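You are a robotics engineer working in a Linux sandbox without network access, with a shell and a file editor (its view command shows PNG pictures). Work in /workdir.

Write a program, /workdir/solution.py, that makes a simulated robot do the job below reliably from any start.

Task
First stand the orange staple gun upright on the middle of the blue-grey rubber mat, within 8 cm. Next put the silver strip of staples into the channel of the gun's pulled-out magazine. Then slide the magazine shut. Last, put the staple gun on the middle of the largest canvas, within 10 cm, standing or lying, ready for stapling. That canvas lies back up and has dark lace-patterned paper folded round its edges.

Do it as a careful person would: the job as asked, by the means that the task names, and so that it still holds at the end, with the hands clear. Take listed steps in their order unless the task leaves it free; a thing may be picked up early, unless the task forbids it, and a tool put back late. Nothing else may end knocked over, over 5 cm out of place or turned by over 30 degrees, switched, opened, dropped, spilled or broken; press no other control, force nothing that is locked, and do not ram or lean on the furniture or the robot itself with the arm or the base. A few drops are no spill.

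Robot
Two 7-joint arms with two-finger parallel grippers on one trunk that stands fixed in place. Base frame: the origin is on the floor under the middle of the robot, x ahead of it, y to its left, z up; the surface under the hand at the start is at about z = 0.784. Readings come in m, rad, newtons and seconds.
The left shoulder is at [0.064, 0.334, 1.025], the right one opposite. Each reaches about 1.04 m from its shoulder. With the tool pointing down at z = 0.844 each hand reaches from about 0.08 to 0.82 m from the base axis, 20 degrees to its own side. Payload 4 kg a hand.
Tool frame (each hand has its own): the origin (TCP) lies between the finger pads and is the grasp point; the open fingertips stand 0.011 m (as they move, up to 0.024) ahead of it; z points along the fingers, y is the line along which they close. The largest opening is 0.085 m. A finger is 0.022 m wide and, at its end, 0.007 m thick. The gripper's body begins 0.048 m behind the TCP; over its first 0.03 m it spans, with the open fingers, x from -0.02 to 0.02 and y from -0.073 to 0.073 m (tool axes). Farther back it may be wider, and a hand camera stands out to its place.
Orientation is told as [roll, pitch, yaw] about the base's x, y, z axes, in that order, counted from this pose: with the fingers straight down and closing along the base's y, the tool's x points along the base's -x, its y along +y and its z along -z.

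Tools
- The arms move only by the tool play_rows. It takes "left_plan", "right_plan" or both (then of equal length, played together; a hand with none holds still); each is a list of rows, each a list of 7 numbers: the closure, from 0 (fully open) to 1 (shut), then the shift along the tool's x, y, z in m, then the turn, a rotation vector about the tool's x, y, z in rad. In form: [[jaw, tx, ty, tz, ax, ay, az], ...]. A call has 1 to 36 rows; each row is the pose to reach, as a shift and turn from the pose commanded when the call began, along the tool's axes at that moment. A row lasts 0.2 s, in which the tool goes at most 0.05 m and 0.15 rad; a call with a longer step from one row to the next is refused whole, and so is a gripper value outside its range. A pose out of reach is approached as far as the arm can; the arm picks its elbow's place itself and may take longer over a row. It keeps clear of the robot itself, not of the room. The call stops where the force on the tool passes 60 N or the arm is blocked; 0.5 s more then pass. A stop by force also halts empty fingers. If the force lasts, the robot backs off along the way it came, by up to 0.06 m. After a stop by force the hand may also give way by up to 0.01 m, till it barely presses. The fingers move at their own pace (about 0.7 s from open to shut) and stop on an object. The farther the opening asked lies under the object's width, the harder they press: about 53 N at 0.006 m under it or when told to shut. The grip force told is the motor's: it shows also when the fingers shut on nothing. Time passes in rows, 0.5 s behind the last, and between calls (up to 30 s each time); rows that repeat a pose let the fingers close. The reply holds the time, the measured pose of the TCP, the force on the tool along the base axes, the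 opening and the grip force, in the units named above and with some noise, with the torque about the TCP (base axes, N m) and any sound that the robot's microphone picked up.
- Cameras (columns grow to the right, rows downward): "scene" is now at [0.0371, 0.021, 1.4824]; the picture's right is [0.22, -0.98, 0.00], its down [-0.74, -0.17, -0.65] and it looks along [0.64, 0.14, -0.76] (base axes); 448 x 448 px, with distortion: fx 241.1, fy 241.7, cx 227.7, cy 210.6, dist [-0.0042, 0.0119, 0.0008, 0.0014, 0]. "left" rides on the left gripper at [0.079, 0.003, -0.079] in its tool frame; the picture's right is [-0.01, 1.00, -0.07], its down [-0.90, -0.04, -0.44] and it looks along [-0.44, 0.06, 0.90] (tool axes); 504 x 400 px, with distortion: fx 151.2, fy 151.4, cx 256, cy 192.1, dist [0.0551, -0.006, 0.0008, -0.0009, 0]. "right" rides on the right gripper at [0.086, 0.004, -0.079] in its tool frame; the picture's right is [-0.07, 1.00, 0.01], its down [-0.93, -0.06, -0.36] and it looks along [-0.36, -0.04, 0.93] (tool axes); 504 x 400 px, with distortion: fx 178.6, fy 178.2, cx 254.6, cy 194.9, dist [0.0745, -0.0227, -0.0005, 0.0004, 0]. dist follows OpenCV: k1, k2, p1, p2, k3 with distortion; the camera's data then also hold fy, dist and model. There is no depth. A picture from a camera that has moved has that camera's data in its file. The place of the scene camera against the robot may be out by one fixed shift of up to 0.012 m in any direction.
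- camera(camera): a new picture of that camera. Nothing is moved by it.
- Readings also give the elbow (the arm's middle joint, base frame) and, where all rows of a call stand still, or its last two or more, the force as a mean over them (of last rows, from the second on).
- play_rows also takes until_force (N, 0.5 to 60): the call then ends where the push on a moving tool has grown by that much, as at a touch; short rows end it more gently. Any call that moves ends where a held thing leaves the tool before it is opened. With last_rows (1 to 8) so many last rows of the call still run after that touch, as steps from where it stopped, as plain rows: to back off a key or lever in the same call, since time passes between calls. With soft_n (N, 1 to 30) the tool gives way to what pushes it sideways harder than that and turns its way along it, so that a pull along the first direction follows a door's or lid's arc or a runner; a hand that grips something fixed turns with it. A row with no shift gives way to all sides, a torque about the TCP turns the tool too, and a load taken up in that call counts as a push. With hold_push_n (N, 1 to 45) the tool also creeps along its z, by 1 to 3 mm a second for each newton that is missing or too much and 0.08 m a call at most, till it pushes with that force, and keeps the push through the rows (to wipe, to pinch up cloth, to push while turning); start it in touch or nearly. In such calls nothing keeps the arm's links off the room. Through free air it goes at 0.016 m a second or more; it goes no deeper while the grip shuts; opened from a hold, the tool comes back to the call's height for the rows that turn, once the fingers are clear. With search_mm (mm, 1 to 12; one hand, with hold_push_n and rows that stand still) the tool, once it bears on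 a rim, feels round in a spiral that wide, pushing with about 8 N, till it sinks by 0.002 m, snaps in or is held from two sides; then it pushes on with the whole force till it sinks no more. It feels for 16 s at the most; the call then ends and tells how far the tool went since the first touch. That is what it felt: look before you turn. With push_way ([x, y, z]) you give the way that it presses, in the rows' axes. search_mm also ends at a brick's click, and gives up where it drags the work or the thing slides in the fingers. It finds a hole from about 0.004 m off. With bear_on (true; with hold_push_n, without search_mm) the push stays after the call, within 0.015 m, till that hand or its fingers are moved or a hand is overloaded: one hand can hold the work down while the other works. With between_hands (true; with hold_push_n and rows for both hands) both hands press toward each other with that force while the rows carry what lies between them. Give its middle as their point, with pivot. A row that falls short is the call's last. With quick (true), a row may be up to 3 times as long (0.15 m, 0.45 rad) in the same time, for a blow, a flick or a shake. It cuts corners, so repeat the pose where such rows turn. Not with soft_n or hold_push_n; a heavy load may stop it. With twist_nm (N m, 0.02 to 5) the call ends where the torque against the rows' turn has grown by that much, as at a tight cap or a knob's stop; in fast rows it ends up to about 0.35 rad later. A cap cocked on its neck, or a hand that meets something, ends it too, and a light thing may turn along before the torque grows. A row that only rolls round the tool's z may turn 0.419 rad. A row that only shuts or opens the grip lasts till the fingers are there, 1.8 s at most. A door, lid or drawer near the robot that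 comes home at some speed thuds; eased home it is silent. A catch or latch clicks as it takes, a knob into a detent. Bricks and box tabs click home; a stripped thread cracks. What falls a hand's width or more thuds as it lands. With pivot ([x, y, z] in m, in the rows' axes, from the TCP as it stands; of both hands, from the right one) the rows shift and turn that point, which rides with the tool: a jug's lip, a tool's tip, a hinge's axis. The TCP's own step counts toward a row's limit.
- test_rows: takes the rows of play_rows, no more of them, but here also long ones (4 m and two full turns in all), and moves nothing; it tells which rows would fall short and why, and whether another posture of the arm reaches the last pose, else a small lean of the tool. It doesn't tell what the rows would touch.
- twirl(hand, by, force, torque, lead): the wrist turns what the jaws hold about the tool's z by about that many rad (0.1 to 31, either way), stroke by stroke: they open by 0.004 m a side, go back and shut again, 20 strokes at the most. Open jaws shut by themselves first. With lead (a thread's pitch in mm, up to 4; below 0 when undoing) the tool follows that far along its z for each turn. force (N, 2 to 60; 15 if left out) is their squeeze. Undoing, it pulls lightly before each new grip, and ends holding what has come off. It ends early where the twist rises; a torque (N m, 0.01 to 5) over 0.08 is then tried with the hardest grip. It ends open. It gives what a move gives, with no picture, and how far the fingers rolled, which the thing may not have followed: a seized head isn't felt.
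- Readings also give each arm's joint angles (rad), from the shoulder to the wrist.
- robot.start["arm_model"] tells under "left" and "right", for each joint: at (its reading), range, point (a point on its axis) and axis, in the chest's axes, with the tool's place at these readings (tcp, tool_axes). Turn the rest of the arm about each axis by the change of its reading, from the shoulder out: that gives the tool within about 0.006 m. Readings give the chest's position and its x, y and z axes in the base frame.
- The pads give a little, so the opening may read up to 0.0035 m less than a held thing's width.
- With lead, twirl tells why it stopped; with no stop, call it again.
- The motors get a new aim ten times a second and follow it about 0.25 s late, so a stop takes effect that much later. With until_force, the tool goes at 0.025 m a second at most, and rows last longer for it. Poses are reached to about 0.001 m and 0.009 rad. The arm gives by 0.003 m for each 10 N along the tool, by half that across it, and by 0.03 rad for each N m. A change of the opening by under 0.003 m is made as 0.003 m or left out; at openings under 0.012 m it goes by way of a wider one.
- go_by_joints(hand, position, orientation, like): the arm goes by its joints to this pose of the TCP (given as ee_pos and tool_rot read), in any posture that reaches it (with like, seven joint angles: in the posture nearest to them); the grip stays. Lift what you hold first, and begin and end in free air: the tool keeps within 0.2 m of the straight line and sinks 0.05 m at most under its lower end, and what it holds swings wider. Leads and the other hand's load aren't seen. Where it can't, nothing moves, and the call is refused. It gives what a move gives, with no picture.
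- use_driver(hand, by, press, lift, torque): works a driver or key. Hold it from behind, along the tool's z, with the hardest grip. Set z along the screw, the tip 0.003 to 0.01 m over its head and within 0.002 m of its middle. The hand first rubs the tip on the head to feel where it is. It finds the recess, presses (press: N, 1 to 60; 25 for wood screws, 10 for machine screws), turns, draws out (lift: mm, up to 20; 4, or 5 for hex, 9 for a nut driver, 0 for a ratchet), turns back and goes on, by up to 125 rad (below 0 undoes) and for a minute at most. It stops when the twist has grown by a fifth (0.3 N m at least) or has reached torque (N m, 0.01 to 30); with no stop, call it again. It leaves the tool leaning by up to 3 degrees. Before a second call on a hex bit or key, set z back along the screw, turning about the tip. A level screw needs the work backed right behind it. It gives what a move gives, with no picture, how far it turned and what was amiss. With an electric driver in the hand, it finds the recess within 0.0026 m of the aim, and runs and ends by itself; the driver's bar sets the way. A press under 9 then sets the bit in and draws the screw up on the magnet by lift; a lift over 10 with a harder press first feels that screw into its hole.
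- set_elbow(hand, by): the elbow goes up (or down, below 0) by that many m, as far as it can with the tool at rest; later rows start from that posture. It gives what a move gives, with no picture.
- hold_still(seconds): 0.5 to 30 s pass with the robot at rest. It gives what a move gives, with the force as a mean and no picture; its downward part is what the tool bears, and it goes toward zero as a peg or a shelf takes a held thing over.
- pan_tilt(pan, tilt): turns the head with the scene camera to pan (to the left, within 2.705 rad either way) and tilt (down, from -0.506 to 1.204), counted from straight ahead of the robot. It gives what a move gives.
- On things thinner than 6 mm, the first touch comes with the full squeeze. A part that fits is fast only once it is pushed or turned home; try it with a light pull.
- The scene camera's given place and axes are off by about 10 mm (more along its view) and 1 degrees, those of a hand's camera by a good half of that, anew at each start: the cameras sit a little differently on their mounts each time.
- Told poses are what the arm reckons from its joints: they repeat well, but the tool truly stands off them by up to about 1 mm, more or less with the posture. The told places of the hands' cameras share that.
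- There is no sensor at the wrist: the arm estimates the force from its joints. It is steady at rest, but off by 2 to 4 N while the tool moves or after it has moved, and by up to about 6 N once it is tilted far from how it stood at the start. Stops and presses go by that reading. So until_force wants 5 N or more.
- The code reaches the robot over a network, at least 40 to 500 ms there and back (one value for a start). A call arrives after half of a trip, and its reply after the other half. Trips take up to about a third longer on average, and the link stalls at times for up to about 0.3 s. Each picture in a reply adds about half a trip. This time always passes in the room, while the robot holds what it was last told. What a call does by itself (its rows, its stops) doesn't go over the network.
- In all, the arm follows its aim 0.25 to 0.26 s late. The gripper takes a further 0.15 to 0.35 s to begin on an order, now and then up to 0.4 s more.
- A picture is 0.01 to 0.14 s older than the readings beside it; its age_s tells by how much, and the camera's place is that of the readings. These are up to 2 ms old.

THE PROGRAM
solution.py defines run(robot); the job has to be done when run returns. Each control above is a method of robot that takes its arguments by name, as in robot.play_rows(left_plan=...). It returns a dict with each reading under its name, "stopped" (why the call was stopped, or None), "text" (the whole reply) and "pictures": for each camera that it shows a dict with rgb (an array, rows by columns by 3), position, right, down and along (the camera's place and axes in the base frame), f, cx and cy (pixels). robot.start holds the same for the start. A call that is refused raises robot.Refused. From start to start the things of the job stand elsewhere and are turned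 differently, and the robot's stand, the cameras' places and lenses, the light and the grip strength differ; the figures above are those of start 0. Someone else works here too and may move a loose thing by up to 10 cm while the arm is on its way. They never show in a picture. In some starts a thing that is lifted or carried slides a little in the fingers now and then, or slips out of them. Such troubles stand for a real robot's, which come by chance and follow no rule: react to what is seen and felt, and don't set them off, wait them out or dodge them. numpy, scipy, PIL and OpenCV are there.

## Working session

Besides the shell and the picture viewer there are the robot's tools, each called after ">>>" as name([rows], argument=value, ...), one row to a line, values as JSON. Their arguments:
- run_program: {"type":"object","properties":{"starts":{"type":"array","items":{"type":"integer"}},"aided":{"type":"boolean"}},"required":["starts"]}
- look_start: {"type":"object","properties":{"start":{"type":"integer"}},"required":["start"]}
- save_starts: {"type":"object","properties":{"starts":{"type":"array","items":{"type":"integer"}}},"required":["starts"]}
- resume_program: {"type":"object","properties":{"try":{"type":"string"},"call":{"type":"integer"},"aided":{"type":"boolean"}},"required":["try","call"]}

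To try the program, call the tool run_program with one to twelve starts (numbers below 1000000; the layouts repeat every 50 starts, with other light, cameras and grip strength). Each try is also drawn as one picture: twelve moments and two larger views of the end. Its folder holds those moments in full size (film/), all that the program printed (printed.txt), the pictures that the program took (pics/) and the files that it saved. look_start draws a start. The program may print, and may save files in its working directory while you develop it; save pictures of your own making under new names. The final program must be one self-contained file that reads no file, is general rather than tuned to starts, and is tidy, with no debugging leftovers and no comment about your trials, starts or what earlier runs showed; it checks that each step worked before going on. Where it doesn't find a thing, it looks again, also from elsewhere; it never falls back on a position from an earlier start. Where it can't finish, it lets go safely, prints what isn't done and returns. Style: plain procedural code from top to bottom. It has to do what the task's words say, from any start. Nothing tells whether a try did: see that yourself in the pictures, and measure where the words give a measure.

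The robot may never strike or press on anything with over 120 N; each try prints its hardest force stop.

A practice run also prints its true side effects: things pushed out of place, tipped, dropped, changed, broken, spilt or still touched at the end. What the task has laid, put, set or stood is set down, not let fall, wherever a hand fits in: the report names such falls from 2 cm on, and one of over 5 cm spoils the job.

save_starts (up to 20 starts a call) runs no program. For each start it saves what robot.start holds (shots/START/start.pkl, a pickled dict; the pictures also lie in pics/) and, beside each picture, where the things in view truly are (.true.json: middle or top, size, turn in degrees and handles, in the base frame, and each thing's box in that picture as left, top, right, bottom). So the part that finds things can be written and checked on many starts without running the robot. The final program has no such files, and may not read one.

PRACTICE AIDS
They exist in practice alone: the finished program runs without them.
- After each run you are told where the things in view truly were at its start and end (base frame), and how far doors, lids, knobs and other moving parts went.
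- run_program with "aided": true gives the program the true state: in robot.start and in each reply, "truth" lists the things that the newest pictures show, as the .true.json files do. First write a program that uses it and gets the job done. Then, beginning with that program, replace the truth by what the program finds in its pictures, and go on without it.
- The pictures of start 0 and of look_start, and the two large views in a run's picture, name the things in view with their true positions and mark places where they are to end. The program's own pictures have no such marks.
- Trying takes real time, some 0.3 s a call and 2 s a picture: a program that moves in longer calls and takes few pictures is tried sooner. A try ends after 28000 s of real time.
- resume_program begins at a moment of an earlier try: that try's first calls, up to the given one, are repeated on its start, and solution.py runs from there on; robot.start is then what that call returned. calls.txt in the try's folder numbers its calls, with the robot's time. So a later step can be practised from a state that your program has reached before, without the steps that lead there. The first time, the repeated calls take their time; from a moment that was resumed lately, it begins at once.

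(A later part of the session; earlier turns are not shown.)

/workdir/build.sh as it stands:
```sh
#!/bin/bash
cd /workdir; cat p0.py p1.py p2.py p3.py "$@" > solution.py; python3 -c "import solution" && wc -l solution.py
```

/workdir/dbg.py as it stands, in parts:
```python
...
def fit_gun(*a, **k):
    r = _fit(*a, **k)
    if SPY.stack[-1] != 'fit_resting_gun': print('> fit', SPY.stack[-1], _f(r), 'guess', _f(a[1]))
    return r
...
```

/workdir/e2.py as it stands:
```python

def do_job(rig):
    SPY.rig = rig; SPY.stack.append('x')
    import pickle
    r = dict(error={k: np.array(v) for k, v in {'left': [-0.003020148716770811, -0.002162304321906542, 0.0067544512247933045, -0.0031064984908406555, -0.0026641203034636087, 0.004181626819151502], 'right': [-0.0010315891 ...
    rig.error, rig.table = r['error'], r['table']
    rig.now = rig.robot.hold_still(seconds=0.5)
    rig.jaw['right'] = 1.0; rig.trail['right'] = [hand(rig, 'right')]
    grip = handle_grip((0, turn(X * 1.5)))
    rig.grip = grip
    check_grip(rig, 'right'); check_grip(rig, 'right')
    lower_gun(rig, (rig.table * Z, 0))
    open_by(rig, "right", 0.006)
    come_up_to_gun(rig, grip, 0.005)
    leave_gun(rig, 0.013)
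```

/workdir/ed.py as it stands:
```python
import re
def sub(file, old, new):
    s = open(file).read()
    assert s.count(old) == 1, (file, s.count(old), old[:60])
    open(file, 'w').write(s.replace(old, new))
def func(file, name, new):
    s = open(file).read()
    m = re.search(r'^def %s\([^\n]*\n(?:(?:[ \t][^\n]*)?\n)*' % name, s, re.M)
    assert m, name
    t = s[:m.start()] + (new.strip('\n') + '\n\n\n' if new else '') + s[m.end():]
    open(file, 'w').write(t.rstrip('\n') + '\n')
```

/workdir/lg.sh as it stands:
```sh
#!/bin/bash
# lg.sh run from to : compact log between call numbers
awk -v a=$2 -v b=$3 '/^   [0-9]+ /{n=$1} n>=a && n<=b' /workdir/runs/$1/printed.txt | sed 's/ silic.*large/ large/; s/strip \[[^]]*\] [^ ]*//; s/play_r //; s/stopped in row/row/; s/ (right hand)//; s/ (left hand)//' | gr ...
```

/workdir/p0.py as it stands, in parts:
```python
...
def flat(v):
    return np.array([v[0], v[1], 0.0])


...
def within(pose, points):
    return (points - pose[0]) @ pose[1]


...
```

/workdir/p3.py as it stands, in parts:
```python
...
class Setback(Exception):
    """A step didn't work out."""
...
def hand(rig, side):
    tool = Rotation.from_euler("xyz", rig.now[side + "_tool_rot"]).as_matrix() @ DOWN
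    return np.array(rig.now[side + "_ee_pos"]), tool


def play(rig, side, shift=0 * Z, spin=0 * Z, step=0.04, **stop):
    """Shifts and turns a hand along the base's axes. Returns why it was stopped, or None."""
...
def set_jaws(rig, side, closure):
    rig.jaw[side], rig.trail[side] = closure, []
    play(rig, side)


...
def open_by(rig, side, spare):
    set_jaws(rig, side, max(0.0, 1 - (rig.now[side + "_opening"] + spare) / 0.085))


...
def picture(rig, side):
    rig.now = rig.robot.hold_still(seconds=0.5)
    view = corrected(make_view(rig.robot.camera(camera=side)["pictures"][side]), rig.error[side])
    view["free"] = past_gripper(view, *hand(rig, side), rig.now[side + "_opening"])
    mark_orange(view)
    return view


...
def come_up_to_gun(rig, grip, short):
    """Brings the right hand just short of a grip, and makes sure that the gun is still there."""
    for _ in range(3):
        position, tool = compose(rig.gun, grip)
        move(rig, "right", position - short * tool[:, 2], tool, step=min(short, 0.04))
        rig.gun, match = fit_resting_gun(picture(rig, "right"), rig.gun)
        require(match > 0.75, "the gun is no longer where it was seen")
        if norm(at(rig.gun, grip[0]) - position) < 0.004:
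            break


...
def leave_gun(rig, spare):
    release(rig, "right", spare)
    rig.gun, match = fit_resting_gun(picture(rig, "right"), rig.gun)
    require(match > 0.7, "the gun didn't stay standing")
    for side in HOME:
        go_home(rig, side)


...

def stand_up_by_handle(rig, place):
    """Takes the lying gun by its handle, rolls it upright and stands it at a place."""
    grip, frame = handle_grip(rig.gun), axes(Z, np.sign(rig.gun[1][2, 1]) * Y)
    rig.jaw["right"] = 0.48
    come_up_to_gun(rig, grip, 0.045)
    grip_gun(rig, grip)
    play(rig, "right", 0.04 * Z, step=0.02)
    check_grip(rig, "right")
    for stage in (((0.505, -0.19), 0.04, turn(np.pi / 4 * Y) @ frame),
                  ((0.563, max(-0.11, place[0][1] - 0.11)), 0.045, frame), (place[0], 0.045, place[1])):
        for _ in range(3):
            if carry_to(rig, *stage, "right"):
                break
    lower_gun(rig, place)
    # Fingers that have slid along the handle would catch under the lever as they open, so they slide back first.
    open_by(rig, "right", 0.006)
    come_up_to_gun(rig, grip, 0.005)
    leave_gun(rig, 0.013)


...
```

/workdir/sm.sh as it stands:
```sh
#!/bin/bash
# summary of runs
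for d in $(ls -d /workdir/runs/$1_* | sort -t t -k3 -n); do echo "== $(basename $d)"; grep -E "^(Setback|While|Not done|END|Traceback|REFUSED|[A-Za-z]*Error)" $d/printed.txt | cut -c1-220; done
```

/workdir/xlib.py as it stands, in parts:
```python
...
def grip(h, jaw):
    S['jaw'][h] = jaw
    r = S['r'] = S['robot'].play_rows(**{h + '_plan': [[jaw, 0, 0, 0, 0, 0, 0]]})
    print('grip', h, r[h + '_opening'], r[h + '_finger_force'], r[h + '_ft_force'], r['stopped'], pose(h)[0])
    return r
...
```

>>> resume_program(try="017_start14", call=187, aided=true)

```text
start 14: the program ran to its end; ended at 375 s after 48 calls; force stops 0; side effects: frame was pushed out of place; clamp was pushed out of place; lace paper was pushed out of place; picture: runs/018_start14/film.png
truly, at the start (base frame, m): staple gun middle [0.525, -0.284, 0.799], turned -162.0 degrees; iron rest top [0.349, -0.02, 0.79], turned -177.0 degrees; strip of staples middle [0.475, 0.16, 0.789], turned -26.0 degrees; staple channel top [0.475, -0.135, 0.799], turned -162.0 degrees; staple magazine middle [0.481, -0.119, 0.799], slid to 0.095 (shut 0.0, open 0.095); large canvas middle [0.903, -0.057, 0.793], turned 84.0 degrees; staple gun lever middle [0.602, -0.282, 0.798], turned to -0.0 degrees (shut 0.0, open 27.0); silicone iron rest middle [0.349, -0.02, 0.788], turned -177.0 degrees
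truly, at the end (base frame, m): staple gun middle [0.385, -0.364, 0.799], turned -91.0 degrees; iron rest top [0.349, -0.02, 0.79], turned -177.0 degrees; strip of staples middle [12.238, -31.468, -99.991], turned -3.0 degrees; staple channel top [0.317, -0.396, 0.799], turned -91.0 degrees; staple magazine middle [0.303, -0.386, 0.799], slid to 0.0 (shut 0.0, open 0.095); large canvas middle [0.871, 0.032, 0.793], turned 70.0 degrees; staple gun lever middle [0.409, -0.29, 0.798], turned to -0.0 degrees (shut 0.0, open 27.0); staple box middle [0.601, 0.527, 0.795], turned -113.0 degrees; pine offcut middle [0.578, 0.655, 0.795], turned -9.0 degrees; staple lifter middle [0.668, 0.418, 0.796], turned -5.0 degrees; silicone iron rest middle [0.349, -0.02, 0.788], turned -177.0 degrees
truly, parts that move: staple magazine slides from 0 (shut) to 95 (open) mm: 95 at the start, 0 to 95 on the way, 0 at the end; staple gun lever turns from 0 (shut) to 27 (open) degrees: -0 at the start, -0 to -0 on the way, -0 at the end
```

```bash
cd /workdir && ./lg.sh 018_start14 0 24 200
```

```text
   3 pic right TRUE ([ 0.8987 -0.0585  0.8295] rpy[ -0.   -0.6 119.4])  large [0.903, -0.057, 0.793] 84.0/0
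> fit check_grip (([ 0.8957 -0.0601  0.832 ] rpy[  4.7  -1.9 117.1]) 0.9135) guess ([ 0.9027 -0.0603  0.8392] rpy[ -0.5 -14.7 117.4])
   5 pic right TRUE ([ 0.8987 -0.0585  0.8295] rpy[ -0.   -0.6 119.4])  large [0.903, -0.057, 0.793] 84.0/0
> fit check_grip (([ 0.8986 -0.0613  0.8297] rpy[  0.9   0.1 119.1]) 0.9261) guess ([ 0.8957 -0.0601  0.832 ] rpy[  4.7  -1.9 117.1])
   6 R t314 [0.8984, -0.079, 0.8854] F[2.9, -1.4, -2.9] o0.0269/23 q[ 0.45  1.33  0.51  1.3   0.15 -1.12 -1.95] el1.12 7 row 19: the force on the tool changed by as mu 
   7 R t315 [0.8977, -0.0799, 0.8851] F[3.3, -0.6, -2.0] o0.0269/23 q[ 0.45  1.33  0.5   1.31  0.15 -1.12 -1.95] el1.12 7 row 3: the force on the tool changed by as muc 
   8 R t316 [0.8976, -0.0797, 0.8832] F[3.2, -0.2, -6.2] o0.0316/0 q[ 0.45  1.33  0.5   1.31  0.15 -1.12 -1.95] el1.12   
   9 R t318 [0.8811, -0.062, 0.8837] F[4.9, -1.0, 2.1] o0.0332/1 q[ 0.51  1.33  0.57  1.35  0.14 -1.15 -1.76] el1.12   
   11 pic right TRUE ([ 0.8795 -0.0383  0.7865] rpy[  0.6   0.  118.6])  large [0.903, -0.057, 0.793] 84.0/0
> come_up_to_gun/fit_resting_gun (([ 0.9003 -0.0329  0.7841] rpy[ 0.6  0.9 99.2]) 0.7976) 0.0s
   12 R t321 [0.8829, -0.0268, 0.8834] F[1.6, -8.4, 11.8] o0.0348/5 q[ 0.74  1.35  0.58  1.3  -0.46 -0.86 -1.41] el1.11   
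   14 pic right TRUE ([ 0.8878 -0.0032  0.7865] rpy[  1.1   0.  100.4])  large [0.905, -0.031, 0.793] 68.0/0
> come_up_to_gun/fit_resting_gun (([ 0.9108 -0.0054  0.7823] rpy[ 0.3  1.4 80.8]) 0.7883) 0.0s
   15 R t325 [0.8966, 0.0103, 0.8826] F[-3.5, -6.4, 21.6] o0.0367/10 q[ 0.83  1.48  0.58  0.84 -1.45 -0.75 -0.54] el1.06   
   17 pic right TRUE ([0.91   0.031  0.7865] rpy[ 0.   0.  80.8])  large [0.918, -0.001, 0.793] 49.0/0
> come_up_to_gun/fit_resting_gun (([0.9335 0.02   0.7821] rpy[-0.2  1.7 59.5]) 0.7622) 0.0s
   18 R t327 [0.8971, 0.007, 0.8753] F[-0.4, -7.7, 15.0] o0.0524/6 q[ 0.82  1.5   0.58  0.82 -1.46 -0.77 -0.52] el1.05   
   19 R t329 [0.8404, 0.0171, 0.8759] F[7.9, -1.4, 14.0] o0.0524/6 q[ 0.94  1.44  0.57  1.02 -1.45 -0.85 -0.61] el1.07   
   21 pic right TRUE ([0.8536 0.0409 0.7865] rpy[-0.6  0.  79. ])  large [0.905, 0.006, 0.793] 55.0/0
> leave_gun/fit_resting_gun (([0.8879 0.0247 0.7831] rpy[-0.5  1.7 52.6]) 0.6326) 0.0s
Setback while standing the gun on the mat: the gun didn't stay standing
   22 R t331 [0.8402, 0.0173, 0.8759] F[7.3, -1.9, 14.1] o0.0520/5 q[ 0.94  1.44  0.56  1.02 -1.45 -0.85 -0.61] el1.07   
   23 R t332 [0.7812, 0.0279, 0.8759] F[8.4, -4.2, 15.0] o0.0524/6 q[ 1.05  1.39  0.55  1.21 -1.44 -0.92 -0.71] el1.10   
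   24 R t334 [0.781, 0.0331, 0.9737] F[4.5, -2.4, -5.5] o0.0524/0 q[ 1.07  1.18  0.58  1.3  -1.42 -0.82 -0.55] el1.18   
```

```bash
cd /workdir && python3 - <<'EOF'
from ed import *
sub('p3.py', '''    # Fingers that have slid along the handle would catch under the lever as they open, so they slide back first.
    open_by(rig, "right", 0.006)
    come_up_to_gun(rig, grip, 0.005)
    leave_gun(rig, 0.013)
''', '''    open_round_handle(rig, grip)
    leave_gun(rig, 0.0)
''')
sub('p3.py', ', step=min(short, 0.04))', ')')
sub('p3.py', '''def stand_up_by_handle(''', '''def open_round_handle(rig, grip):
    """Opens the fingers while they go back to where they first took the handle; farther up they catch on the lever."""
    rear, stages = rig.gun[1][:, 0], np.linspace(0.65, 0.46, 6)
    for _ in range(4):
        back = rig.gun[1] @ ((grip[0] - within(rig.gun, hand(rig, "right")[0])) * [1, 0, 1])
        if abs(back @ rear) < 0.006:
            return set_jaws(rig, "right", stages[-1])
        for closure in stages:
            rig.jaw["right"], rig.trail["right"] = min(closure, rig.jaw["right"]), []
            play(rig, "right", back / len(stages))
        view, leeway = picture(rig, "right"), [0.01, 0.003, 0.002, 0.02, 0.02, 0.03]
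        fits = [fit_gun(view, (rig.gun[0] + dragged * back, rig.gun[1]), leeway) for dragged in (0, 0.5, 1)]
        rig.gun = max(fits, key=lambda fit: fit[1])[0]
    raise Setback("a finger is caught under the lever")


def stand_up_by_handle(''')
sub('e2.py','''    open_by(rig, "right", 0.006)
    come_up_to_gun(rig, grip, 0.005)
    leave_gun(rig, 0.013)
''','''    open_round_handle(rig, grip)
    leave_gun(rig, 0.0)
''')
EOF
./build.sh dbg.py e2.py
```

```text
1194 solution.py
```

>>> resume_program(try="017_start14", call=187, aided=true)

```text
start 14: the program ran to its end; ended at 349 s after 33 calls; force stops 0; side effects: none; picture: runs/019_start14/film.png
truly, at the start (base frame, m): staple gun middle [0.525, -0.284, 0.799], turned -162.0 degrees; iron rest top [0.349, -0.02, 0.79], turned -177.0 degrees; strip of staples middle [0.475, 0.16, 0.789], turned -26.0 degrees; staple channel top [0.475, -0.135, 0.799], turned -162.0 degrees; staple magazine middle [0.481, -0.119, 0.799], slid to 0.095 (shut 0.0, open 0.095); large canvas middle [0.903, -0.057, 0.793], turned 84.0 degrees; staple gun lever middle [0.602, -0.282, 0.798], turned to -0.0 degrees (shut 0.0, open 27.0); silicone iron rest middle [0.349, -0.02, 0.788], turned -177.0 degrees
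truly, at the end (base frame, m): staple gun middle [0.89, -0.045, 0.846], turned 30.0 degrees; iron rest top [0.349, -0.02, 0.79], turned -177.0 degrees; staple channel top [0.864, -0.001, 0.789], turned 30.0 degrees; staple magazine middle [0.856, 0.014, 0.794], slid to 0.0 (shut 0.0, open 0.095); large canvas middle [0.903, -0.057, 0.793], turned 84.0 degrees; staple box middle [0.601, 0.527, 0.795], turned -113.0 degrees; pine offcut middle [0.578, 0.655, 0.795], turned -9.0 degrees; staple lifter middle [0.668, 0.418, 0.796], turned -5.0 degrees; silicone iron rest middle [0.349, -0.02, 0.788], turned -177.0 degrees
truly, parts that move: staple magazine slides from 0 (shut) to 95 (open) mm: 95 at the start, -0 to 95 on the way, 0 at the end; staple gun lever turns from 0 (shut) to 27 (open) degrees: -0 at the start, -0 to -0 on the way, -0 at the end
```

```bash
cd /workdir && ./lg.sh 019_start14 0 40 200
```

```text
   3 pic right TRUE ([ 0.8987 -0.0585  0.8295] rpy[ -0.   -0.6 119.4]) large [0.903, -0.057, 0.793] 84.0/0
> fit check_grip (([ 0.8976 -0.0593  0.8318] rpy[  3.2  -1.9 117.6]) 0.9151) guess ([ 0.9026 -0.0604  0.8393] rpy[ -0.5 -14.7 117.4])
   5 pic right TRUE ([ 0.8987 -0.0585  0.8295] rpy[ -0.   -0.6 119.4]) large [0.903, -0.057, 0.793] 84.0/0
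> fit check_grip (([ 0.8997 -0.0608  0.8297] rpy[ -0.1   0.2 119.1]) 0.9290) guess ([ 0.8976 -0.0593  0.8318] rpy[  3.2  -1.9 117.6])
   6 R t314 [0.8982, -0.0793, 0.8852] F[3.3, -2.3, -2.7] o0.0269/23 q[ 0.45  1.33  0.51  1.3   0.15 -1.12 -1.95] el1.12 7 row 19: the force on the tool changed by as mu 
   7 R t315 [0.8977, -0.0792, 0.885] F[3.1, -1.0, -2.3] o0.0269/23 q[ 0.45  1.33  0.5   1.3   0.15 -1.12 -1.94] el1.12 7 row 4: the force on the tool changed by as muc 
   8 R t316 [0.8955, -0.0762, 0.8835] F[2.3, -0.2, -2.2] o0.0296/0 q[ 0.45  1.33  0.49  1.31  0.14 -1.12 -1.94] el1.12   
   9 R t318 [0.8937, -0.0725, 0.8823] F[4.4, -0.4, -1.9] o0.0325/0 q[ 0.46  1.33  0.49  1.31  0.14 -1.12 -1.93] el1.12   
   10 R t319 [0.8915, -0.0685, 0.8801] F[2.8, 0.1, -0.7] o0.0364/0 q[ 0.46  1.33  0.48  1.32  0.13 -1.12 -1.93] el1.12   
   11 R t320 [0.8895, -0.066, 0.8788] F[3.7, -0.9, -2.2] o0.0393/0 q[ 0.47  1.33  0.48  1.32  0.13 -1.13 -1.92] el1.12   
   12 R t322 [0.8881, -0.0619, 0.8782] F[4.0, -1.6, -1.6] o0.0432/0 q[ 0.47  1.33  0.48  1.32  0.12 -1.12 -1.92] el1.12   
   13 R t323 [0.8858, -0.0584, 0.8761] F[4.6, -2.6, -1.0] o0.0461/0 q[ 0.48  1.33  0.48  1.32  0.11 -1.13 -1.91] el1.12   
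   15 pic right TRUE ([ 0.89   -0.045   0.7865] rpy[  0.    0.  119.9]) large [0.903, -0.057, 0.793] 84.0/0
> fit x (([ 0.8898 -0.047   0.7865] rpy[ -0.4   0.2 119.9]) 0.9400) guess ([ 0.9006 -0.0604  0.7863] rpy[ -0.2   0.6 119.1])
> fit x (([ 0.8899 -0.0473  0.7863] rpy[ -0.5   0.4 120.1]) 0.9376) guess ([ 0.8948 -0.05    0.7819] rpy[ -0.2   0.6 119.1])
> fit x (([ 0.8898 -0.0475  0.786 ] rpy[ -0.4   0.7 120.5]) 0.9433) guess ([ 0.8889 -0.0395  0.7774] rpy[ -0.2   0.6 119.1])
   16 R t325 [0.8852, -0.0561, 0.876] F[4.8, -3.3, -0.9] o0.0461/0 q[ 0.48  1.33  0.47  1.32  0.11 -1.12 -1.9 ] el1.12   
   17 R t326 [0.8831, -0.0537, 0.876] F[4.9, -1.8, -0.4] o0.0461/0 q[ 0.49  1.33  0.47  1.33  0.1  -1.13 -1.9 ] el1.12   
   18 R t326 [0.8816, -0.0511, 0.8759] F[4.3, -1.8, -0.2] o0.0461/0 q[ 0.49  1.33  0.47  1.33  0.1  -1.12 -1.89] el1.12   
   19 R t327 [0.8802, -0.0486, 0.8763] F[4.5, -1.1, -1.0] o0.0461/0 q[ 0.5   1.33  0.47  1.34  0.1  -1.13 -1.89] el1.12   
   20 R t328 [0.8792, -0.0473, 0.8751] F[3.0, -0.8, 0.7] o0.0461/0 q[ 0.51  1.33  0.48  1.34  0.09 -1.13 -1.9 ] el1.12   
   21 R t329 [0.8773, -0.0441, 0.8753] F[2.6, -0.4, 0.6] o0.0461/0 q[ 0.51  1.33  0.48  1.35  0.08 -1.13 -1.89] el1.12   
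   23 pic right TRUE ([ 0.89   -0.045   0.7865] rpy[  0.    0.  119.9]) large [0.903, -0.057, 0.793] 84.0/0
> fit x (([ 0.8896 -0.0465  0.7859] rpy[ -0.3   0.1 120.6]) 0.9272) guess ([ 0.8898 -0.0475  0.786 ] rpy[ -0.4   0.7 120.5])
> fit x (([ 0.8896 -0.0465  0.7858] rpy[ -0.3   0.1 120.6]) 0.9263) guess ([ 0.8856 -0.0405  0.7858] rpy[ -0.4   0.7 120.5])
> fit x (([ 0.8896 -0.0466  0.7859] rpy[ -0.3   0.1 120.6]) 0.9257) guess ([ 0.8814 -0.0334  0.7857] rpy[ -0.4   0.7 120.5])
   24 R t331 [0.8774, -0.0444, 0.8754] F[2.6, -0.4, 0.6] o0.0461/0 q[ 0.51  1.33  0.48  1.35  0.08 -1.13 -1.89] el1.12   
   25 R t332 [0.8775, -0.0444, 0.8754] F[2.6, -0.4, 0.6] o0.0461/0 q[ 0.51  1.33  0.48  1.35  0.08 -1.13 -1.89] el1.12   
   26 R t334 [0.8242, -0.0723, 0.8759] F[3.8, -0.9, -1.1] o0.0461/0 q[ 0.52  1.28  0.48  1.58  0.09 -1.31 -1.88] el1.14   
   28 pic right TRUE ([ 0.89   -0.045   0.7865] rpy[  0.    0.  119.9]) large [0.903, -0.057, 0.793] 84.0/0
> leave_gun/fit_resting_gun (([ 0.8904 -0.0462  0.786 ] rpy[ -0.3   0.  120.3]) 0.9301) 0.0s
   29 R t336 [0.8246, -0.0718, 0.9938] F[3.8, -1.8, -0.4] o0.0461/0 q[ 0.55  1.03  0.53  1.66  0.21 -1.17 -1.94] el1.24   
   30 R t337 [0.6997, -0.0199, 1.0646] F[2.4, -1.9, -1.4] o0.0461/0 q[ 0.81  0.75  0.55  2.03  0.08 -1.17 -1.79] el1.33   
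   31 go_by_ R t340 [0.7001, -0.1996, 1.1003] F[4.0, -1.3, 1.0] o0.0461/0 q[ 0.38  0.55  0.01  2.15 -0.41 -1.16 -0.97] el1.38   
   32 go_by_ R t346 [0.6502, -0.3404, 1.0804] F[1.4, 0.0, 0.2] o0.0461/0 q[-0.11  0.22 -0.09  1.81 -0.    0.33 -0.58] el1.44   
   33 go_by_ R t349 [0.4196, -0.3396, 1.0205] F[1.2, 1.0, -0.1] o0.0461/0 q[-0.06  0.16 -0.03  1.77  0.    1.22  0.02] el1.44   
END t 348.8 calls 33
                                                                                                                                                                                                        
```

```bash
cd /workdir && python3 - <<'EOF'
from ed import *
sub('p3.py', '''        view, leeway = picture(rig, "right"), [0.01, 0.003, 0.002, 0.02, 0.02, 0.03]
        fits = [fit_gun(view, (rig.gun[0] + dragged * back, rig.gun[1]), leeway) for dragged in (0, 0.5, 1)]
        rig.gun = max(fits, key=lambda fit: fit[1])[0]
''', '''        dragged = rig.gun[0] + flat(back) / 2, rig.gun[1]
        rig.gun, _ = fit_gun(picture(rig, "right"), dragged, [0.01, 0.003, 0.002, 0.02, 0.02, 0.03])
''')
EOF
./build.sh dbg.py
```

```text
1179 solution.py
```

>>> run_program(starts=[5,14,15,22,29,33], aided=true)

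```text
start 5: the program ran to its end; ended at 495 s after 270 calls; force stops 0; side effects: staple gun was dropped, not set down; pressed on table with the arm or base; staple gun was let fall 7 cm into its place; picture: runs/020_start5/film.png
truly, at the start (base frame, m): staple gun middle [0.54, -0.257, 0.804], turned 163.0 degrees; iron rest top [0.397, -0.047, 0.795], turned 103.0 degrees; strip of staples middle [0.466, 0.155, 0.793], turned 171.0 degrees; staple channel top [0.488, -0.11, 0.807], turned 163.0 degrees; staple magazine middle [0.493, -0.093, 0.807], slid to 0.0949 (shut 0.0, open 0.095); large canvas middle [0.982, 0.049, 0.798], turned 93.0 degrees; staple gun lever middle [0.617, -0.254, 0.802], turned to -0.0 degrees (shut 0.0, open 27.0); silicone iron rest middle [0.397, -0.047, 0.792], turned 103.0 degrees
truly, at the end (base frame, m): staple gun middle [1.014, -0.004, 0.817], turned 95.0 degrees; iron rest top [0.397, -0.047, 0.795], turned 103.0 degrees; staple channel top [1.086, -0.028, 0.82], turned 95.0 degrees; staple magazine middle [1.099, -0.016, 0.819], slid to 0.0 (shut 0.0, open 0.095); large canvas middle [1.023, 0.078, 0.8], turned 93.0 degrees; staple box middle [0.61, 0.555, 0.799], turned -112.0 degrees; staple lifter middle [0.664, 0.456, 0.8], turned -10.0 degrees; silicone iron rest middle [0.397, -0.047, 0.792], turned 103.0 degrees; pine offcut middle [0.581, 0.712, 0.799], turned -26.0 degrees
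truly, parts that move: staple magazine slides from 0 (shut) to 95 (open) mm: 94.9 at the start, -0 to 95 on the way, 0 at the end; staple gun lever turns from 0 (shut) to 27 (open) degrees: -0 at the start, -0 to -0 on the way, -0 at the end

start 14: the program ran to its end; ended at 426 s after 255 calls; force stops 0; side effects: none; picture: runs/020_start14/film.png
truly, at the start (base frame, m): staple gun middle [0.525, -0.284, 0.799], turned -162.0 degrees; iron rest top [0.349, -0.02, 0.79], turned -177.0 degrees; strip of staples middle [0.475, 0.16, 0.789], turned -26.0 degrees; staple channel top [0.475, -0.135, 0.799], turned -162.0 degrees; staple magazine middle [0.481, -0.119, 0.799], slid to 0.095 (shut 0.0, open 0.095); large canvas middle [0.903, -0.057, 0.793], turned 84.0 degrees; staple gun lever middle [0.602, -0.282, 0.798], turned to -0.0 degrees (shut 0.0, open 27.0); silicone iron rest middle [0.349, -0.02, 0.788], turned -177.0 degrees
truly, at the end (base frame, m): staple gun middle [0.897, -0.057, 0.846], turned -62.0 degrees; iron rest top [0.349, -0.02, 0.79], turned -177.0 degrees; staple channel top [0.942, -0.033, 0.789], turned -62.0 degrees; staple magazine middle [0.957, -0.026, 0.794], slid to 0.0 (shut 0.0, open 0.095); large canvas middle [0.903, -0.057, 0.793], turned 84.0 degrees; staple box middle [0.601, 0.527, 0.795], turned -113.0 degrees; pine offcut middle [0.578, 0.655, 0.795], turned -9.0 degrees; staple lifter middle [0.668, 0.418, 0.796], turned -5.0 degrees; silicone iron rest middle [0.349, -0.02, 0.788], turned -177.0 degrees
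truly, parts that move: staple magazine slides from 0 (shut) to 95 (open) mm: 95 at the start, 0 to 95 on the way, 0 at the end; staple gun lever turns from 0 (shut) to 27 (open) degrees: -0 at the start, -0 to -0 on the way, -0 at the end

start 15: the program ran to its end; ended at 381 s after 219 calls; force stops 0; side effects: none; picture: runs/020_start15/film.png
truly, at the start (base frame, m): staple gun middle [0.493, -0.234, 0.788], turned -159.0 degrees; iron rest top [0.406, 0.082, 0.78], turned -75.0 degrees; strip of staples middle [0.423, 0.318, 0.778], turned -80.0 degrees; staple channel top [0.438, -0.087, 0.788], turned -159.0 degrees; staple magazine middle [0.442, -0.07, 0.788], slid to 0.095 (shut 0.0, open 0.095); large canvas middle [0.797, -0.016, 0.783], turned -12.0 degrees; silicone iron rest middle [0.406, 0.082, 0.777], turned -75.0 degrees; staple gun lever middle [0.57, -0.228, 0.788], turned to -0.0 degrees (shut 0.0, open 27.0); black lace paper middle [0.799, -0.015, 0.779], its own corners [[0.633, -0.137, 0.791], [0.916, -0.188, 0.796], [0.979, 0.101, 0.774], [0.697, 0.161, 0.793]], 87% lying open; staple lifter middle [0.605, 0.473, 0.785], turned 1.0 degrees
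truly, at the end (base frame, m): staple gun middle [0.795, -0.015, 0.835], turned -67.0 degrees; iron rest top [0.406, 0.082, 0.78], turned -75.0 degrees; staple channel top [0.843, 0.005, 0.779], turned -67.0 degrees; staple magazine middle [0.858, 0.011, 0.783], slid to 0.0 (shut 0.0, open 0.095); large canvas middle [0.797, -0.016, 0.783], turned -12.0 degrees; staple box middle [0.548, 0.57, 0.784], turned -104.0 degrees; staple lifter middle [0.605, 0.473, 0.785], turned 1.0 degrees; pine offcut middle [0.52, 0.746, 0.784], turned 6.0 degrees; small canvas middle [0.636, -0.645, 0.783], turned -86.0 degrees; sanding block middle [0.565, 0.821, 0.789], turned -5.0 degrees; teal dotted cotton middle [0.637, -0.645, 0.775], its own corners [[0.492, -0.516, 0.775], [0.508, -0.786, 0.775], [0.779, -0.772, 0.775], [0.763, -0.502, 0.775]], 100% lying open
truly, parts that move: staple magazine slides from 0 (shut) to 95 (open) mm: 95 at the start, -0 to 95 on the way, 0 at the end; staple gun lever turns from 0 (shut) to 27 (open) degrees: -0 at the start, -0 to -0 on the way, -0 at the end

start 22: the program ran to its end; ended at 352 s after 185 calls; force stops 0; side effects: none; picture: runs/020_start22/film.png
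truly, at the start (base frame, m): staple gun middle [0.534, -0.255, 0.787], turned 165.0 degrees; iron rest top [0.51, 0.105, 0.778], turned 147.0 degrees; strip of staples middle [0.288, 0.398, 0.776], turned 25.0 degrees; staple channel top [0.476, -0.109, 0.79], turned 165.0 degrees; staple magazine middle [0.48, -0.092, 0.79], slid to 0.0948 (shut 0.0, open 0.095); large canvas middle [0.877, 0.021, 0.781], turned -105.0 degrees; staple gun lever middle [0.61, -0.248, 0.785], turned to -0.0 degrees (shut 0.0, open 27.0); silicone iron rest middle [0.51, 0.105, 0.775], turned 147.0 degrees
truly, at the end (base frame, m): staple gun middle [0.872, 0.018, 0.833], turned -68.0 degrees; iron rest top [0.509, 0.105, 0.778], turned 147.0 degrees; staple channel top [0.919, 0.037, 0.777], turned -68.0 degrees; staple magazine middle [0.935, 0.044, 0.781], slid to 0.0 (shut 0.0, open 0.095); large canvas middle [0.878, 0.021, 0.781], turned -105.0 degrees; staple box middle [0.575, 0.565, 0.782], turned -64.0 degrees; staple lifter middle [0.64, 0.458, 0.783], turned -15.0 degrees; pine offcut middle [0.517, 0.721, 0.782], turned 3.0 degrees; sanding block middle [0.588, 0.801, 0.787], turned -4.0 degrees
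truly, parts that move: staple magazine slides from 0 (shut) to 95 (open) mm: 94.8 at the start, 0 to 95 on the way, 0 at the end; staple gun lever turns from 0 (shut) to 27 (open) degrees: -0 at the start, -0 to -0 on the way, -0 at the end

start 29: the program ran to its end; ended at 434 s after 203 calls; force stops 0; side effects: none; picture: runs/020_start29/film.png
truly, at the start (base frame, m): staple gun middle [0.574, -0.244, 0.79], turned 168.0 degrees; iron rest top [0.395, -0.041, 0.781], turned -88.0 degrees; strip of staples middle [0.346, 0.085, 0.779], turned -99.0 degrees; staple channel top [0.509, -0.102, 0.793], turned 168.0 degrees; staple magazine middle [0.512, -0.085, 0.793], slid to 0.0949 (shut 0.0, open 0.095); large canvas middle [0.768, 0.074, 0.784], turned -162.0 degrees; silicone iron rest middle [0.395, -0.041, 0.778], turned -88.0 degrees; staple gun lever middle [0.651, -0.233, 0.788], turned to -0.0 degrees (shut 0.0, open 27.0); black lace paper middle [0.767, 0.071, 0.78], its own corners [[0.848, 0.261, 0.792], [0.578, 0.161, 0.797], [0.671, -0.12, 0.776], [0.944, -0.028, 0.794]], 87% lying open
truly, at the end (base frame, m): staple gun middle [0.766, 0.072, 0.836], turned -40.0 degrees; iron rest top [0.395, -0.041, 0.781], turned -88.0 degrees; staple channel top [0.798, 0.111, 0.78], turned -40.0 degrees; staple magazine middle [0.809, 0.124, 0.784], slid to 0.0 (shut 0.0, open 0.095); large canvas middle [0.77, 0.074, 0.784], turned -161.0 degrees; staple box middle [0.57, 0.575, 0.785], turned -142.0 degrees; staple lifter middle [0.633, 0.484, 0.786], turned 17.0 degrees; pine offcut middle [0.544, 0.7, 0.785], turned 30.0 degrees; silicone iron rest middle [0.395, -0.041, 0.778], turned -88.0 degrees
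truly, parts that move: staple magazine slides from 0 (shut) to 95 (open) mm: 94.9 at the start, 0 to 94.9 on the way, 0 at the end; staple gun lever turns from 0 (shut) to 27 (open) degrees: -0 at the start, -0 to -0 on the way, -0 at the end

start 33: the program ran to its end; ended at 308 s after 185 calls; force stops 0; side effects: none; picture: runs/020_start33/film.png
truly, at the start (base frame, m): staple gun middle [0.568, -0.234, 0.786], turned 170.0 degrees; iron rest top [0.475, 0.029, 0.777], turned 79.0 degrees; strip of staples middle [0.406, 0.215, 0.775], turned -14.0 degrees; staple channel top [0.499, -0.094, 0.789], turned 170.0 degrees; staple magazine middle [0.502, -0.077, 0.789], slid to 0.0949 (shut 0.0, open 0.095); large canvas middle [0.933, 0.084, 0.78], turned 105.0 degrees; staple gun lever middle [0.644, -0.221, 0.784], turned to -0.0 degrees (shut 0.0, open 27.0); silicone iron rest middle [0.475, 0.029, 0.774], turned 79.0 degrees
truly, at the end (base frame, m): staple gun middle [0.925, 0.086, 0.832], turned -44.0 degrees; iron rest top [0.476, 0.029, 0.777], turned 79.0 degrees; staple channel top [0.961, 0.122, 0.776], turned -44.0 degrees; staple magazine middle [0.973, 0.134, 0.78], slid to 0.0 (shut 0.0, open 0.095); large canvas middle [0.933, 0.084, 0.78], turned 105.0 degrees; staple box middle [0.541, 0.573, 0.781], turned -66.0 degrees; staple lifter middle [0.61, 0.485, 0.782], turned 10.0 degrees; pine offcut middle [0.487, 0.711, 0.781], turned -32.0 degrees; silicone iron rest middle [0.476, 0.029, 0.774], turned 79.0 degrees
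truly, parts that move: staple magazine slides from 0 (shut) to 95 (open) mm: 94.9 at the start, 0 to 94.9 on the way, 0 at the end; staple gun lever turns from 0 (shut) to 27 (open) degrees: -0 at the start, -0 to -0 on the way, -0 at the end
```

```bash
cd /workdir && ./sm.sh 020
```

```text
== 020_start5
Setback while standing the gun on the mat: the gun is no longer where it was seen
Setback while putting the gun on the canvas: the right hand fell short
Setback while putting the gun on the canvas: the right hand fell short
Setback while putting the gun on the canvas: the right hand fell short
Setback while putting the gun on the canvas: the right hand fell short
Setback while putting the gun on the canvas: the right hand fell short
Setback while putting the gun on the canvas: the right hand fell short
Setback while putting the gun on the canvas: the right hand fell short
Not done: putting the gun on the canvas
END t 495.4 calls 270
== 020_start14
Setback while loading the strip: the left hand lost its hold
END t 426.4 calls 255
== 020_start15
Setback while standing the gun on the mat: the gun is no longer where it was seen
END t 381.1 calls 219
== 020_start22
END t 352.1 calls 185
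== 020_start29
END t 433.5 calls 203
== 020_start33
END t 307.5 calls 185
```

```bash
cd /workdir && n=$(awk '/^   [0-9]+ /{n=$1} /put_gun_on_canvas\/come_up_to_gun/{print n; exit}' runs/020_start5/printed.txt); ./lg.sh 020_start5 $n $((n+62)) 150 | sed 's/guess.*//'
```

```text
   163 pic right TRUE ([ 0.393  -0.068   0.7945] rpy[ 0.   0.  91.1])  large [0.982, 0.049, 0.798] 93.0/0
> come_up_to_gun/fit_resting_gun (([ 0.3953 -0.069   0.7964] rpy[-0.5 -0.2 89.8]) 0.9590) 0.0s
   164 R t302 [0.3949, -0.1376, 0.8613] F[0.1, 2.0, -0.4] o0.0684/0 q[-1.07  1.74 -1.49  2.14  0.88  0.64  0.97] el0.96 10  
   165 R t304 [0.3944, -0.1378, 0.8614] F[-1.7, 1.2, -0.5] o0.0277/19 q[-1.07  1.74 -1.49  2.14  0.88  0.64  0.97] el0.96   
   166 R t305 [0.3954, -0.1495, 0.8974] F[0.6, 2.5, -7.6] o0.0277/19 q[-1.16  1.89 -1.57  2.12  0.78  0.71  1.08] el0.90   
   168 pic left TRUE ([ 0.3966 -0.0778  0.8325] rpy[-0.6  1.7 90. ])  large [0.982, 0.049, 0.798] 93.0/0
> fit check_grip (([ 0.3956 -0.0776  0.8352] rpy[-0.7 -0.1 89.7]) 0.9044) 
   169 set_el R t309 [0.3953, -0.1481, 0.8977] F[0.1, 2.6, -6.7] o0.0277/19 q[-1.12  1.59 -1.28  2.12  0.13  0.53  1.74] el1.02   
   170 R t310 [0.3956, -0.1413, 0.9215] F[0.9, 2.4, -7.4] o0.0277/20 q[-1.11  1.55 -1.32  2.14  0.09  0.52  1.7 ] el1.04   
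   172 pic left TRUE ([ 0.3954 -0.0698  0.8565] rpy[ 0.6  1.7 90. ])  large [0.982, 0.049, 0.798] 93.0/0
> fit check_grip (([ 0.3944 -0.0697  0.8586] rpy[ 0.2 -0.3 89.5]) 0.8807) 
   173 R t314 [0.5751, -0.0944, 0.9223] F[0.6, 3.5, -6.5] o0.0277/20 q[-0.86  1.57 -1.37  1.93  0.05  0.14  1.61] el1.03   
   175 pic left TRUE ([ 0.5986 -0.0281  0.8566] rpy[ 0.6  2.3 70.7])  large [0.982, 0.049, 0.798] 93.0/0
> fit check_grip (([ 0.601  -0.0259  0.8568] rpy[ 0.2 -1.4 70.3]) 0.7660) 
   176 R t318 [0.7508, -0.0412, 0.9227] F[0.2, 2.6, -5.8] o0.0277/20 q[-0.53  1.57 -1.39  1.65  0.01 -0.25  1.53] el1.03   
   178 pic left TRUE ([ 0.7704 -0.018   0.8427] rpy[ 0.1 30.5 49.7])  large [1.007, 0.051, 0.798] 92.0/0
> fit check_grip (([ 0.7728 -0.0206  0.8408] rpy[-0.3 28.4 49.6]) 0.7570) 
   179 R t320 [0.7785, -0.007, 0.9822] F[0.2, 2.5, -6.3] o0.0277/19 q[-0.43  1.42 -1.36  1.52 -0.13 -0.2   1.5 ] el1.10   
   181 pic left TRUE ([0.7972 0.016  0.9008] rpy[ 0.5 30.7 50.2])  large [1.009, 0.053, 0.798] 91.0/0
> fit check_grip (([0.7984 0.013  0.9013] rpy[ 0.2 30.5 50.4]) 0.8514) 
   182 set_el R t325 [0.7788, -0.007, 0.9819] F[0.9, 4.0, -6.1] o0.0277/20 q[-0.44  1.58 -1.59  1.52 -0.79 -0.29  2.35] el1.03   
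   183 R t327 [0.9473, 0.0363, 0.9817] F[2.4, 3.3, -6.5] o0.0277/20 q[-0.04  1.61 -1.68  0.88 -0.66 -0.35  2.31] el1.01   
   185 pic left TRUE ([0.9726 0.0524 0.9018] rpy[-0.  30.7 33.1])  large [1.009, 0.053, 0.798] 91.0/0
> fit check_grip (([0.9724 0.0532 0.9021] rpy[ 0.5 30.2 33.6]) 0.8837) 
   186 R t330 [0.9391, 0.028, 0.9276] F[2.3, 1.4, -8.2] o0.0277/20 q[-0.04  1.89 -1.98  0.95 -0.13 -0.3   2.21] el0.90   
   188 pic left TRUE ([0.9738 0.05   0.8582] rpy[-0.8 22.9 32.1])  large [1.009, 0.053, 0.798] 91.0/0
> fit check_grip (([0.9736 0.051  0.8593] rpy[ 0.1 22.4 33.1]) 0.8939) 
   189 R t335 [0.9392, 0.0279, 0.8957] F[2.8, 2.9, -3.9] o0.0277/20 q[-0.02  1.96 -2.04  0.91 -0.   -0.24  2.18] el0.87 7 row 16: the force on the too
   190 R t338 [0.9491, 0.0134, 0.8996] F[-5.1, 25.9, -24.4] o0.0277/20 q[ 0.    2.   -2.15  0.86  0.26 -0.17  2.19] el0.85 7 row 13: the arm was block
   191 R t341 [0.9724, -0.0333, 0.9696] F[3.2, 3.6, -3.7] o0.0493/0 q[ 0.01  2.   -2.33  0.85  0.62 -0.13  2.21] el0.85  row 1: the arm was blocked (u
   192 R t342 [0.9538, -0.0322, 0.9816] F[2.8, 3.9, -0.8] o0.0580/0 q[-0.04  2.   -2.24  0.95  0.58 -0.18  2.2 ] el0.85  row 3: the arm was blocked (u
   194 pic right TRUE ([ 1.0433 -0.0554  0.823 ] rpy[-95.8   2.9  29.4])  large [1.023, 0.078, 0.8] 93.0/1
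> leave_gun/fit_resting_gun (([ 0.9584 -0.0273  0.8524] rpy[-10.8  17.   24.8]) 0.7393) 0.0s
   195 go_by_ L t348 [0.3295, 0.5199, 1.02] F[-0.7, -0.3, 1.7] o0.0853/0 q[-0.06  0.09  0.61  1.87 -0.05  1.2   0.69] el1.44   
   196 R t349 [0.9537, -0.0318, 0.9994] F[2.5, 3.1, -2.6] o0.0580/0 q[-0.06  1.96 -2.18  0.97  0.52 -0.22  2.19] el0.87   
   197 go_by_ R t355 [0.4998, -0.3601, 1.0501] F[-0.1, 2.3, -1.3] o0.0580/0 q[-0.79  0.62 -1.29  1.43  0.59  1.52  1.1 ] el1.37   
   198 go_by_ R t359 [0.4197, -0.34, 1.0199] F[1.1, 0.7, -1.0] o0.0580/0 q[-0.03  0.16  0.    1.77 -0.    1.21  0.03] el1.44   
   199 R t362 [0.7531, -0.1905, 1.0204] F[-1.5, 1.6, -1.1] o0.0850/0 q[-0.17  0.89 -0.38  0.77 -0.28  1.28  1.24] el1.29   
   201 pic right TRUE ([ 1.0433 -0.0554  0.823 ] rpy[-95.8   2.9  29.4])  large [1.023, 0.078, 0.8] 93.0/1
> find_gun/search_gun (([ 1.0474 -0.0518  0.8141] rpy[-94.3   0.2  27.2]) 0.9150) 0.3s
> follow/find_rectangle ([0.986  0.056  0.8035] 1.3265 0.0973) 0.3s
> follow/find_rectangle ([1.022  0.084  0.8035] 0.1047 0.4321) 0.3s
> put_gun_on_canvas/follow ([1.022  0.084  0.8035] 0.1047) 0.6s
> put_gun_on_canvas/place_on_canvas ([0.9168 0.0381 0.7895] rpy[  0.    0.  -51.4]) 0.0s
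   202 R t367 [0.8255, -0.1258, 0.975] F[0.6, 1.1, -0.6] o0.0446/0 q[ 0.13  1.24 -0.16  0.03 -0.17  1.57  0.69] el1.16   
Setback while putting the gun on the canvas: the right hand fell short
   203 R t368 [0.8234, -0.1259, 0.9868] F[-1.0, 0.7, 0.3] o0.0446/0 q[ 0.13  1.23 -0.16  0.02 -0.17  1.58  0.68] el1.17   
   204 go_by_ R t373 [0.4199, -0.3396, 1.0206] F[-0.5, 0.3, -1.4] o0.0446/0 q[-0.02  0.16  0.02  1.78 -0.    1.21  0.04] el1.44   
   205 R t376 [0.6244, -0.0563, 1.0547] F[0.8, 1.9, -1.2] o0.0850/0 q[ 0.48  0.39 -0.08  1.52  0.31  0.67 -0.46] el1.41   
   207 pic right TRUE   large [1.023, 0.078, 0.8] 93.0/1
> find_flat_thing/find_rectangle ([1.022  0.084  0.8035] 0.0349 0.4275) 0.5s
   208 R t380 [0.8126, 0.0357, 1.0202] F[1.0, 1.6, 0.6] o0.0850/0 q[ 0.48  0.98 -0.09  0.55  0.25  1.03 -0.3 ] el1.26   
   210 pic right TRUE ([ 1.0433 -0.0554  0.823 ] rpy[-95.8   2.9  29.4])  large [1.023, 0.078, 0.8] 93.0/1
> find_flat_thing/find_rectangle ([1.026  0.084  0.8035] 0.0698 0.6957) 0.5s
> put_gun_on_canvas/find_flat_thing ([1.026  0.084  0.8035] 0.0698) 1.1s
   211 R t384 [0.8056, 0.002, 1.0193] F[0.8, 3.4, 0.2] o0.0850/0 q[ 0.54  0.95  0.04  0.61  0.3   1.05 -0.59] el1.27   
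   213 pic right TRUE ([ 1.0433 -0.0554  0.823 ] rpy[-95.8   2.9  29.4])  large [1.023, 0.078, 0.8] 93.0/1
> find_gun/search_gun (([ 1.0449 -0.0561  0.8176] rpy[-92.5   0.7  29. ]) 0.9157) 0.4s
> follow/find_rectangle ([1.026  0.084  0.8035] 0.0698 0.6912) 0.3s
> follow/find_rectangle ([1.026  0.084  0.8035] 0.0698 0.6912) 0.3s
> put_gun_on_canvas/follow ([1.026  0.084  0.8035] 0.0698) 0.6s
> put_gun_on_canvas/place_on_canvas ([0.9182 0.0372 0.7895] rpy[  0.    0.  -56.5]) 0.0s
   214 R t388 [0.8284, 0.0051, 1.0025] F[-0.3, -0.3, -0.1] o0.0446/0 q[ 0.5   1.22  0.    0.04  0.26  1.4  -0.48] el1.17   
Setback while putting the gun on the canvas: the right hand fell short
   215 go_by_ R t393 [0.4202, -0.3401, 1.0199] F[-0.8, 0.2, -0.6] o0.0446/0 q[-0.02  0.16  0.02  1.78 -0.    1.21  0.04] el1.44   
   216 R t396 [0.6258, -0.0564, 1.0558] F[0.5, 2.2, -1.3] o0.0850/0 q[ 0.47  0.39 -0.08  1.52  0.3   0.67 -0.46] el1.41   
   218 pic right TRUE ([ 1.0433 -0.0554  0.823 ] rpy[-95.8   2.9  29.4])  large [1.023, 0.078, 0.8] 93.0/1
> find_flat_thing/find_rectangle ([1.022  0.084  0.8035] 0.0349 0.4324) 0.5s
   219 R t401 [0.8117, 0.0346, 1.0212] F[1.5, 1.1, -1.7] o0.0850/0 q[ 0.48  0.97 -0.09  0.57  0.25  1.01 -0.31] el1.26   
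   221 pic right TRUE ([ 1.0433 -0.0554  0.823 ] rpy[-95.8   2.9  29.4])  large [1.023, 0.078, 0.8] 93.0/1
> find_flat_thing/find_rectangle ([1.026  0.084  0.8035] 0.0698 0.6918) 0.5s
> put_gun_on_canvas/find_flat_thing ([1.026  0.084  0.8035] 0.0698) 1.1s
   222 R t405 [0.8059, -0.0028, 1.0192] F[1.0, 1.4, 0.8] o0.0850/0 q[ 0.53  0.94  0.04  0.62  0.3   1.05 -0.59] el1.27   
   224 pic right TRUE ([ 1.0433 -0.0554  0.823 ] rpy[-95.8   2.9  29.4])  large [1.023, 0.078, 0.8] 93.0/1
> find_gun/search_gun (([ 1.0446 -0.0559  0.8174] rpy[-91.9   0.4  29.1]) 0.9214) 0.4s
> follow/find_rectangle ([1.026  0.084  0.8035] 0.0349 0.6935) 0.2s
> follow/find_rectangle ([1.026  0.084  0.8035] 0.0349 0.6935) 0.3s
> put_gun_on_canvas/follow ([1.026  0.084  0.8035] 0.0698) 0.6s
> put_gun_on_canvas/place_on_canvas ([0.9182 0.0372 0.7895] rpy[  0.    0.  -56.5]) 0.0s
   225 R t409 [0.8299, 0.0002, 1.0011] F[0.4, 1.0, -0.9] o0.0446/0 q[ 0.49  1.23  0.    0.02  0.25  1.41 -0.47] el1.17   
Setback while putting the gun on the canvas: the right hand fell short
```

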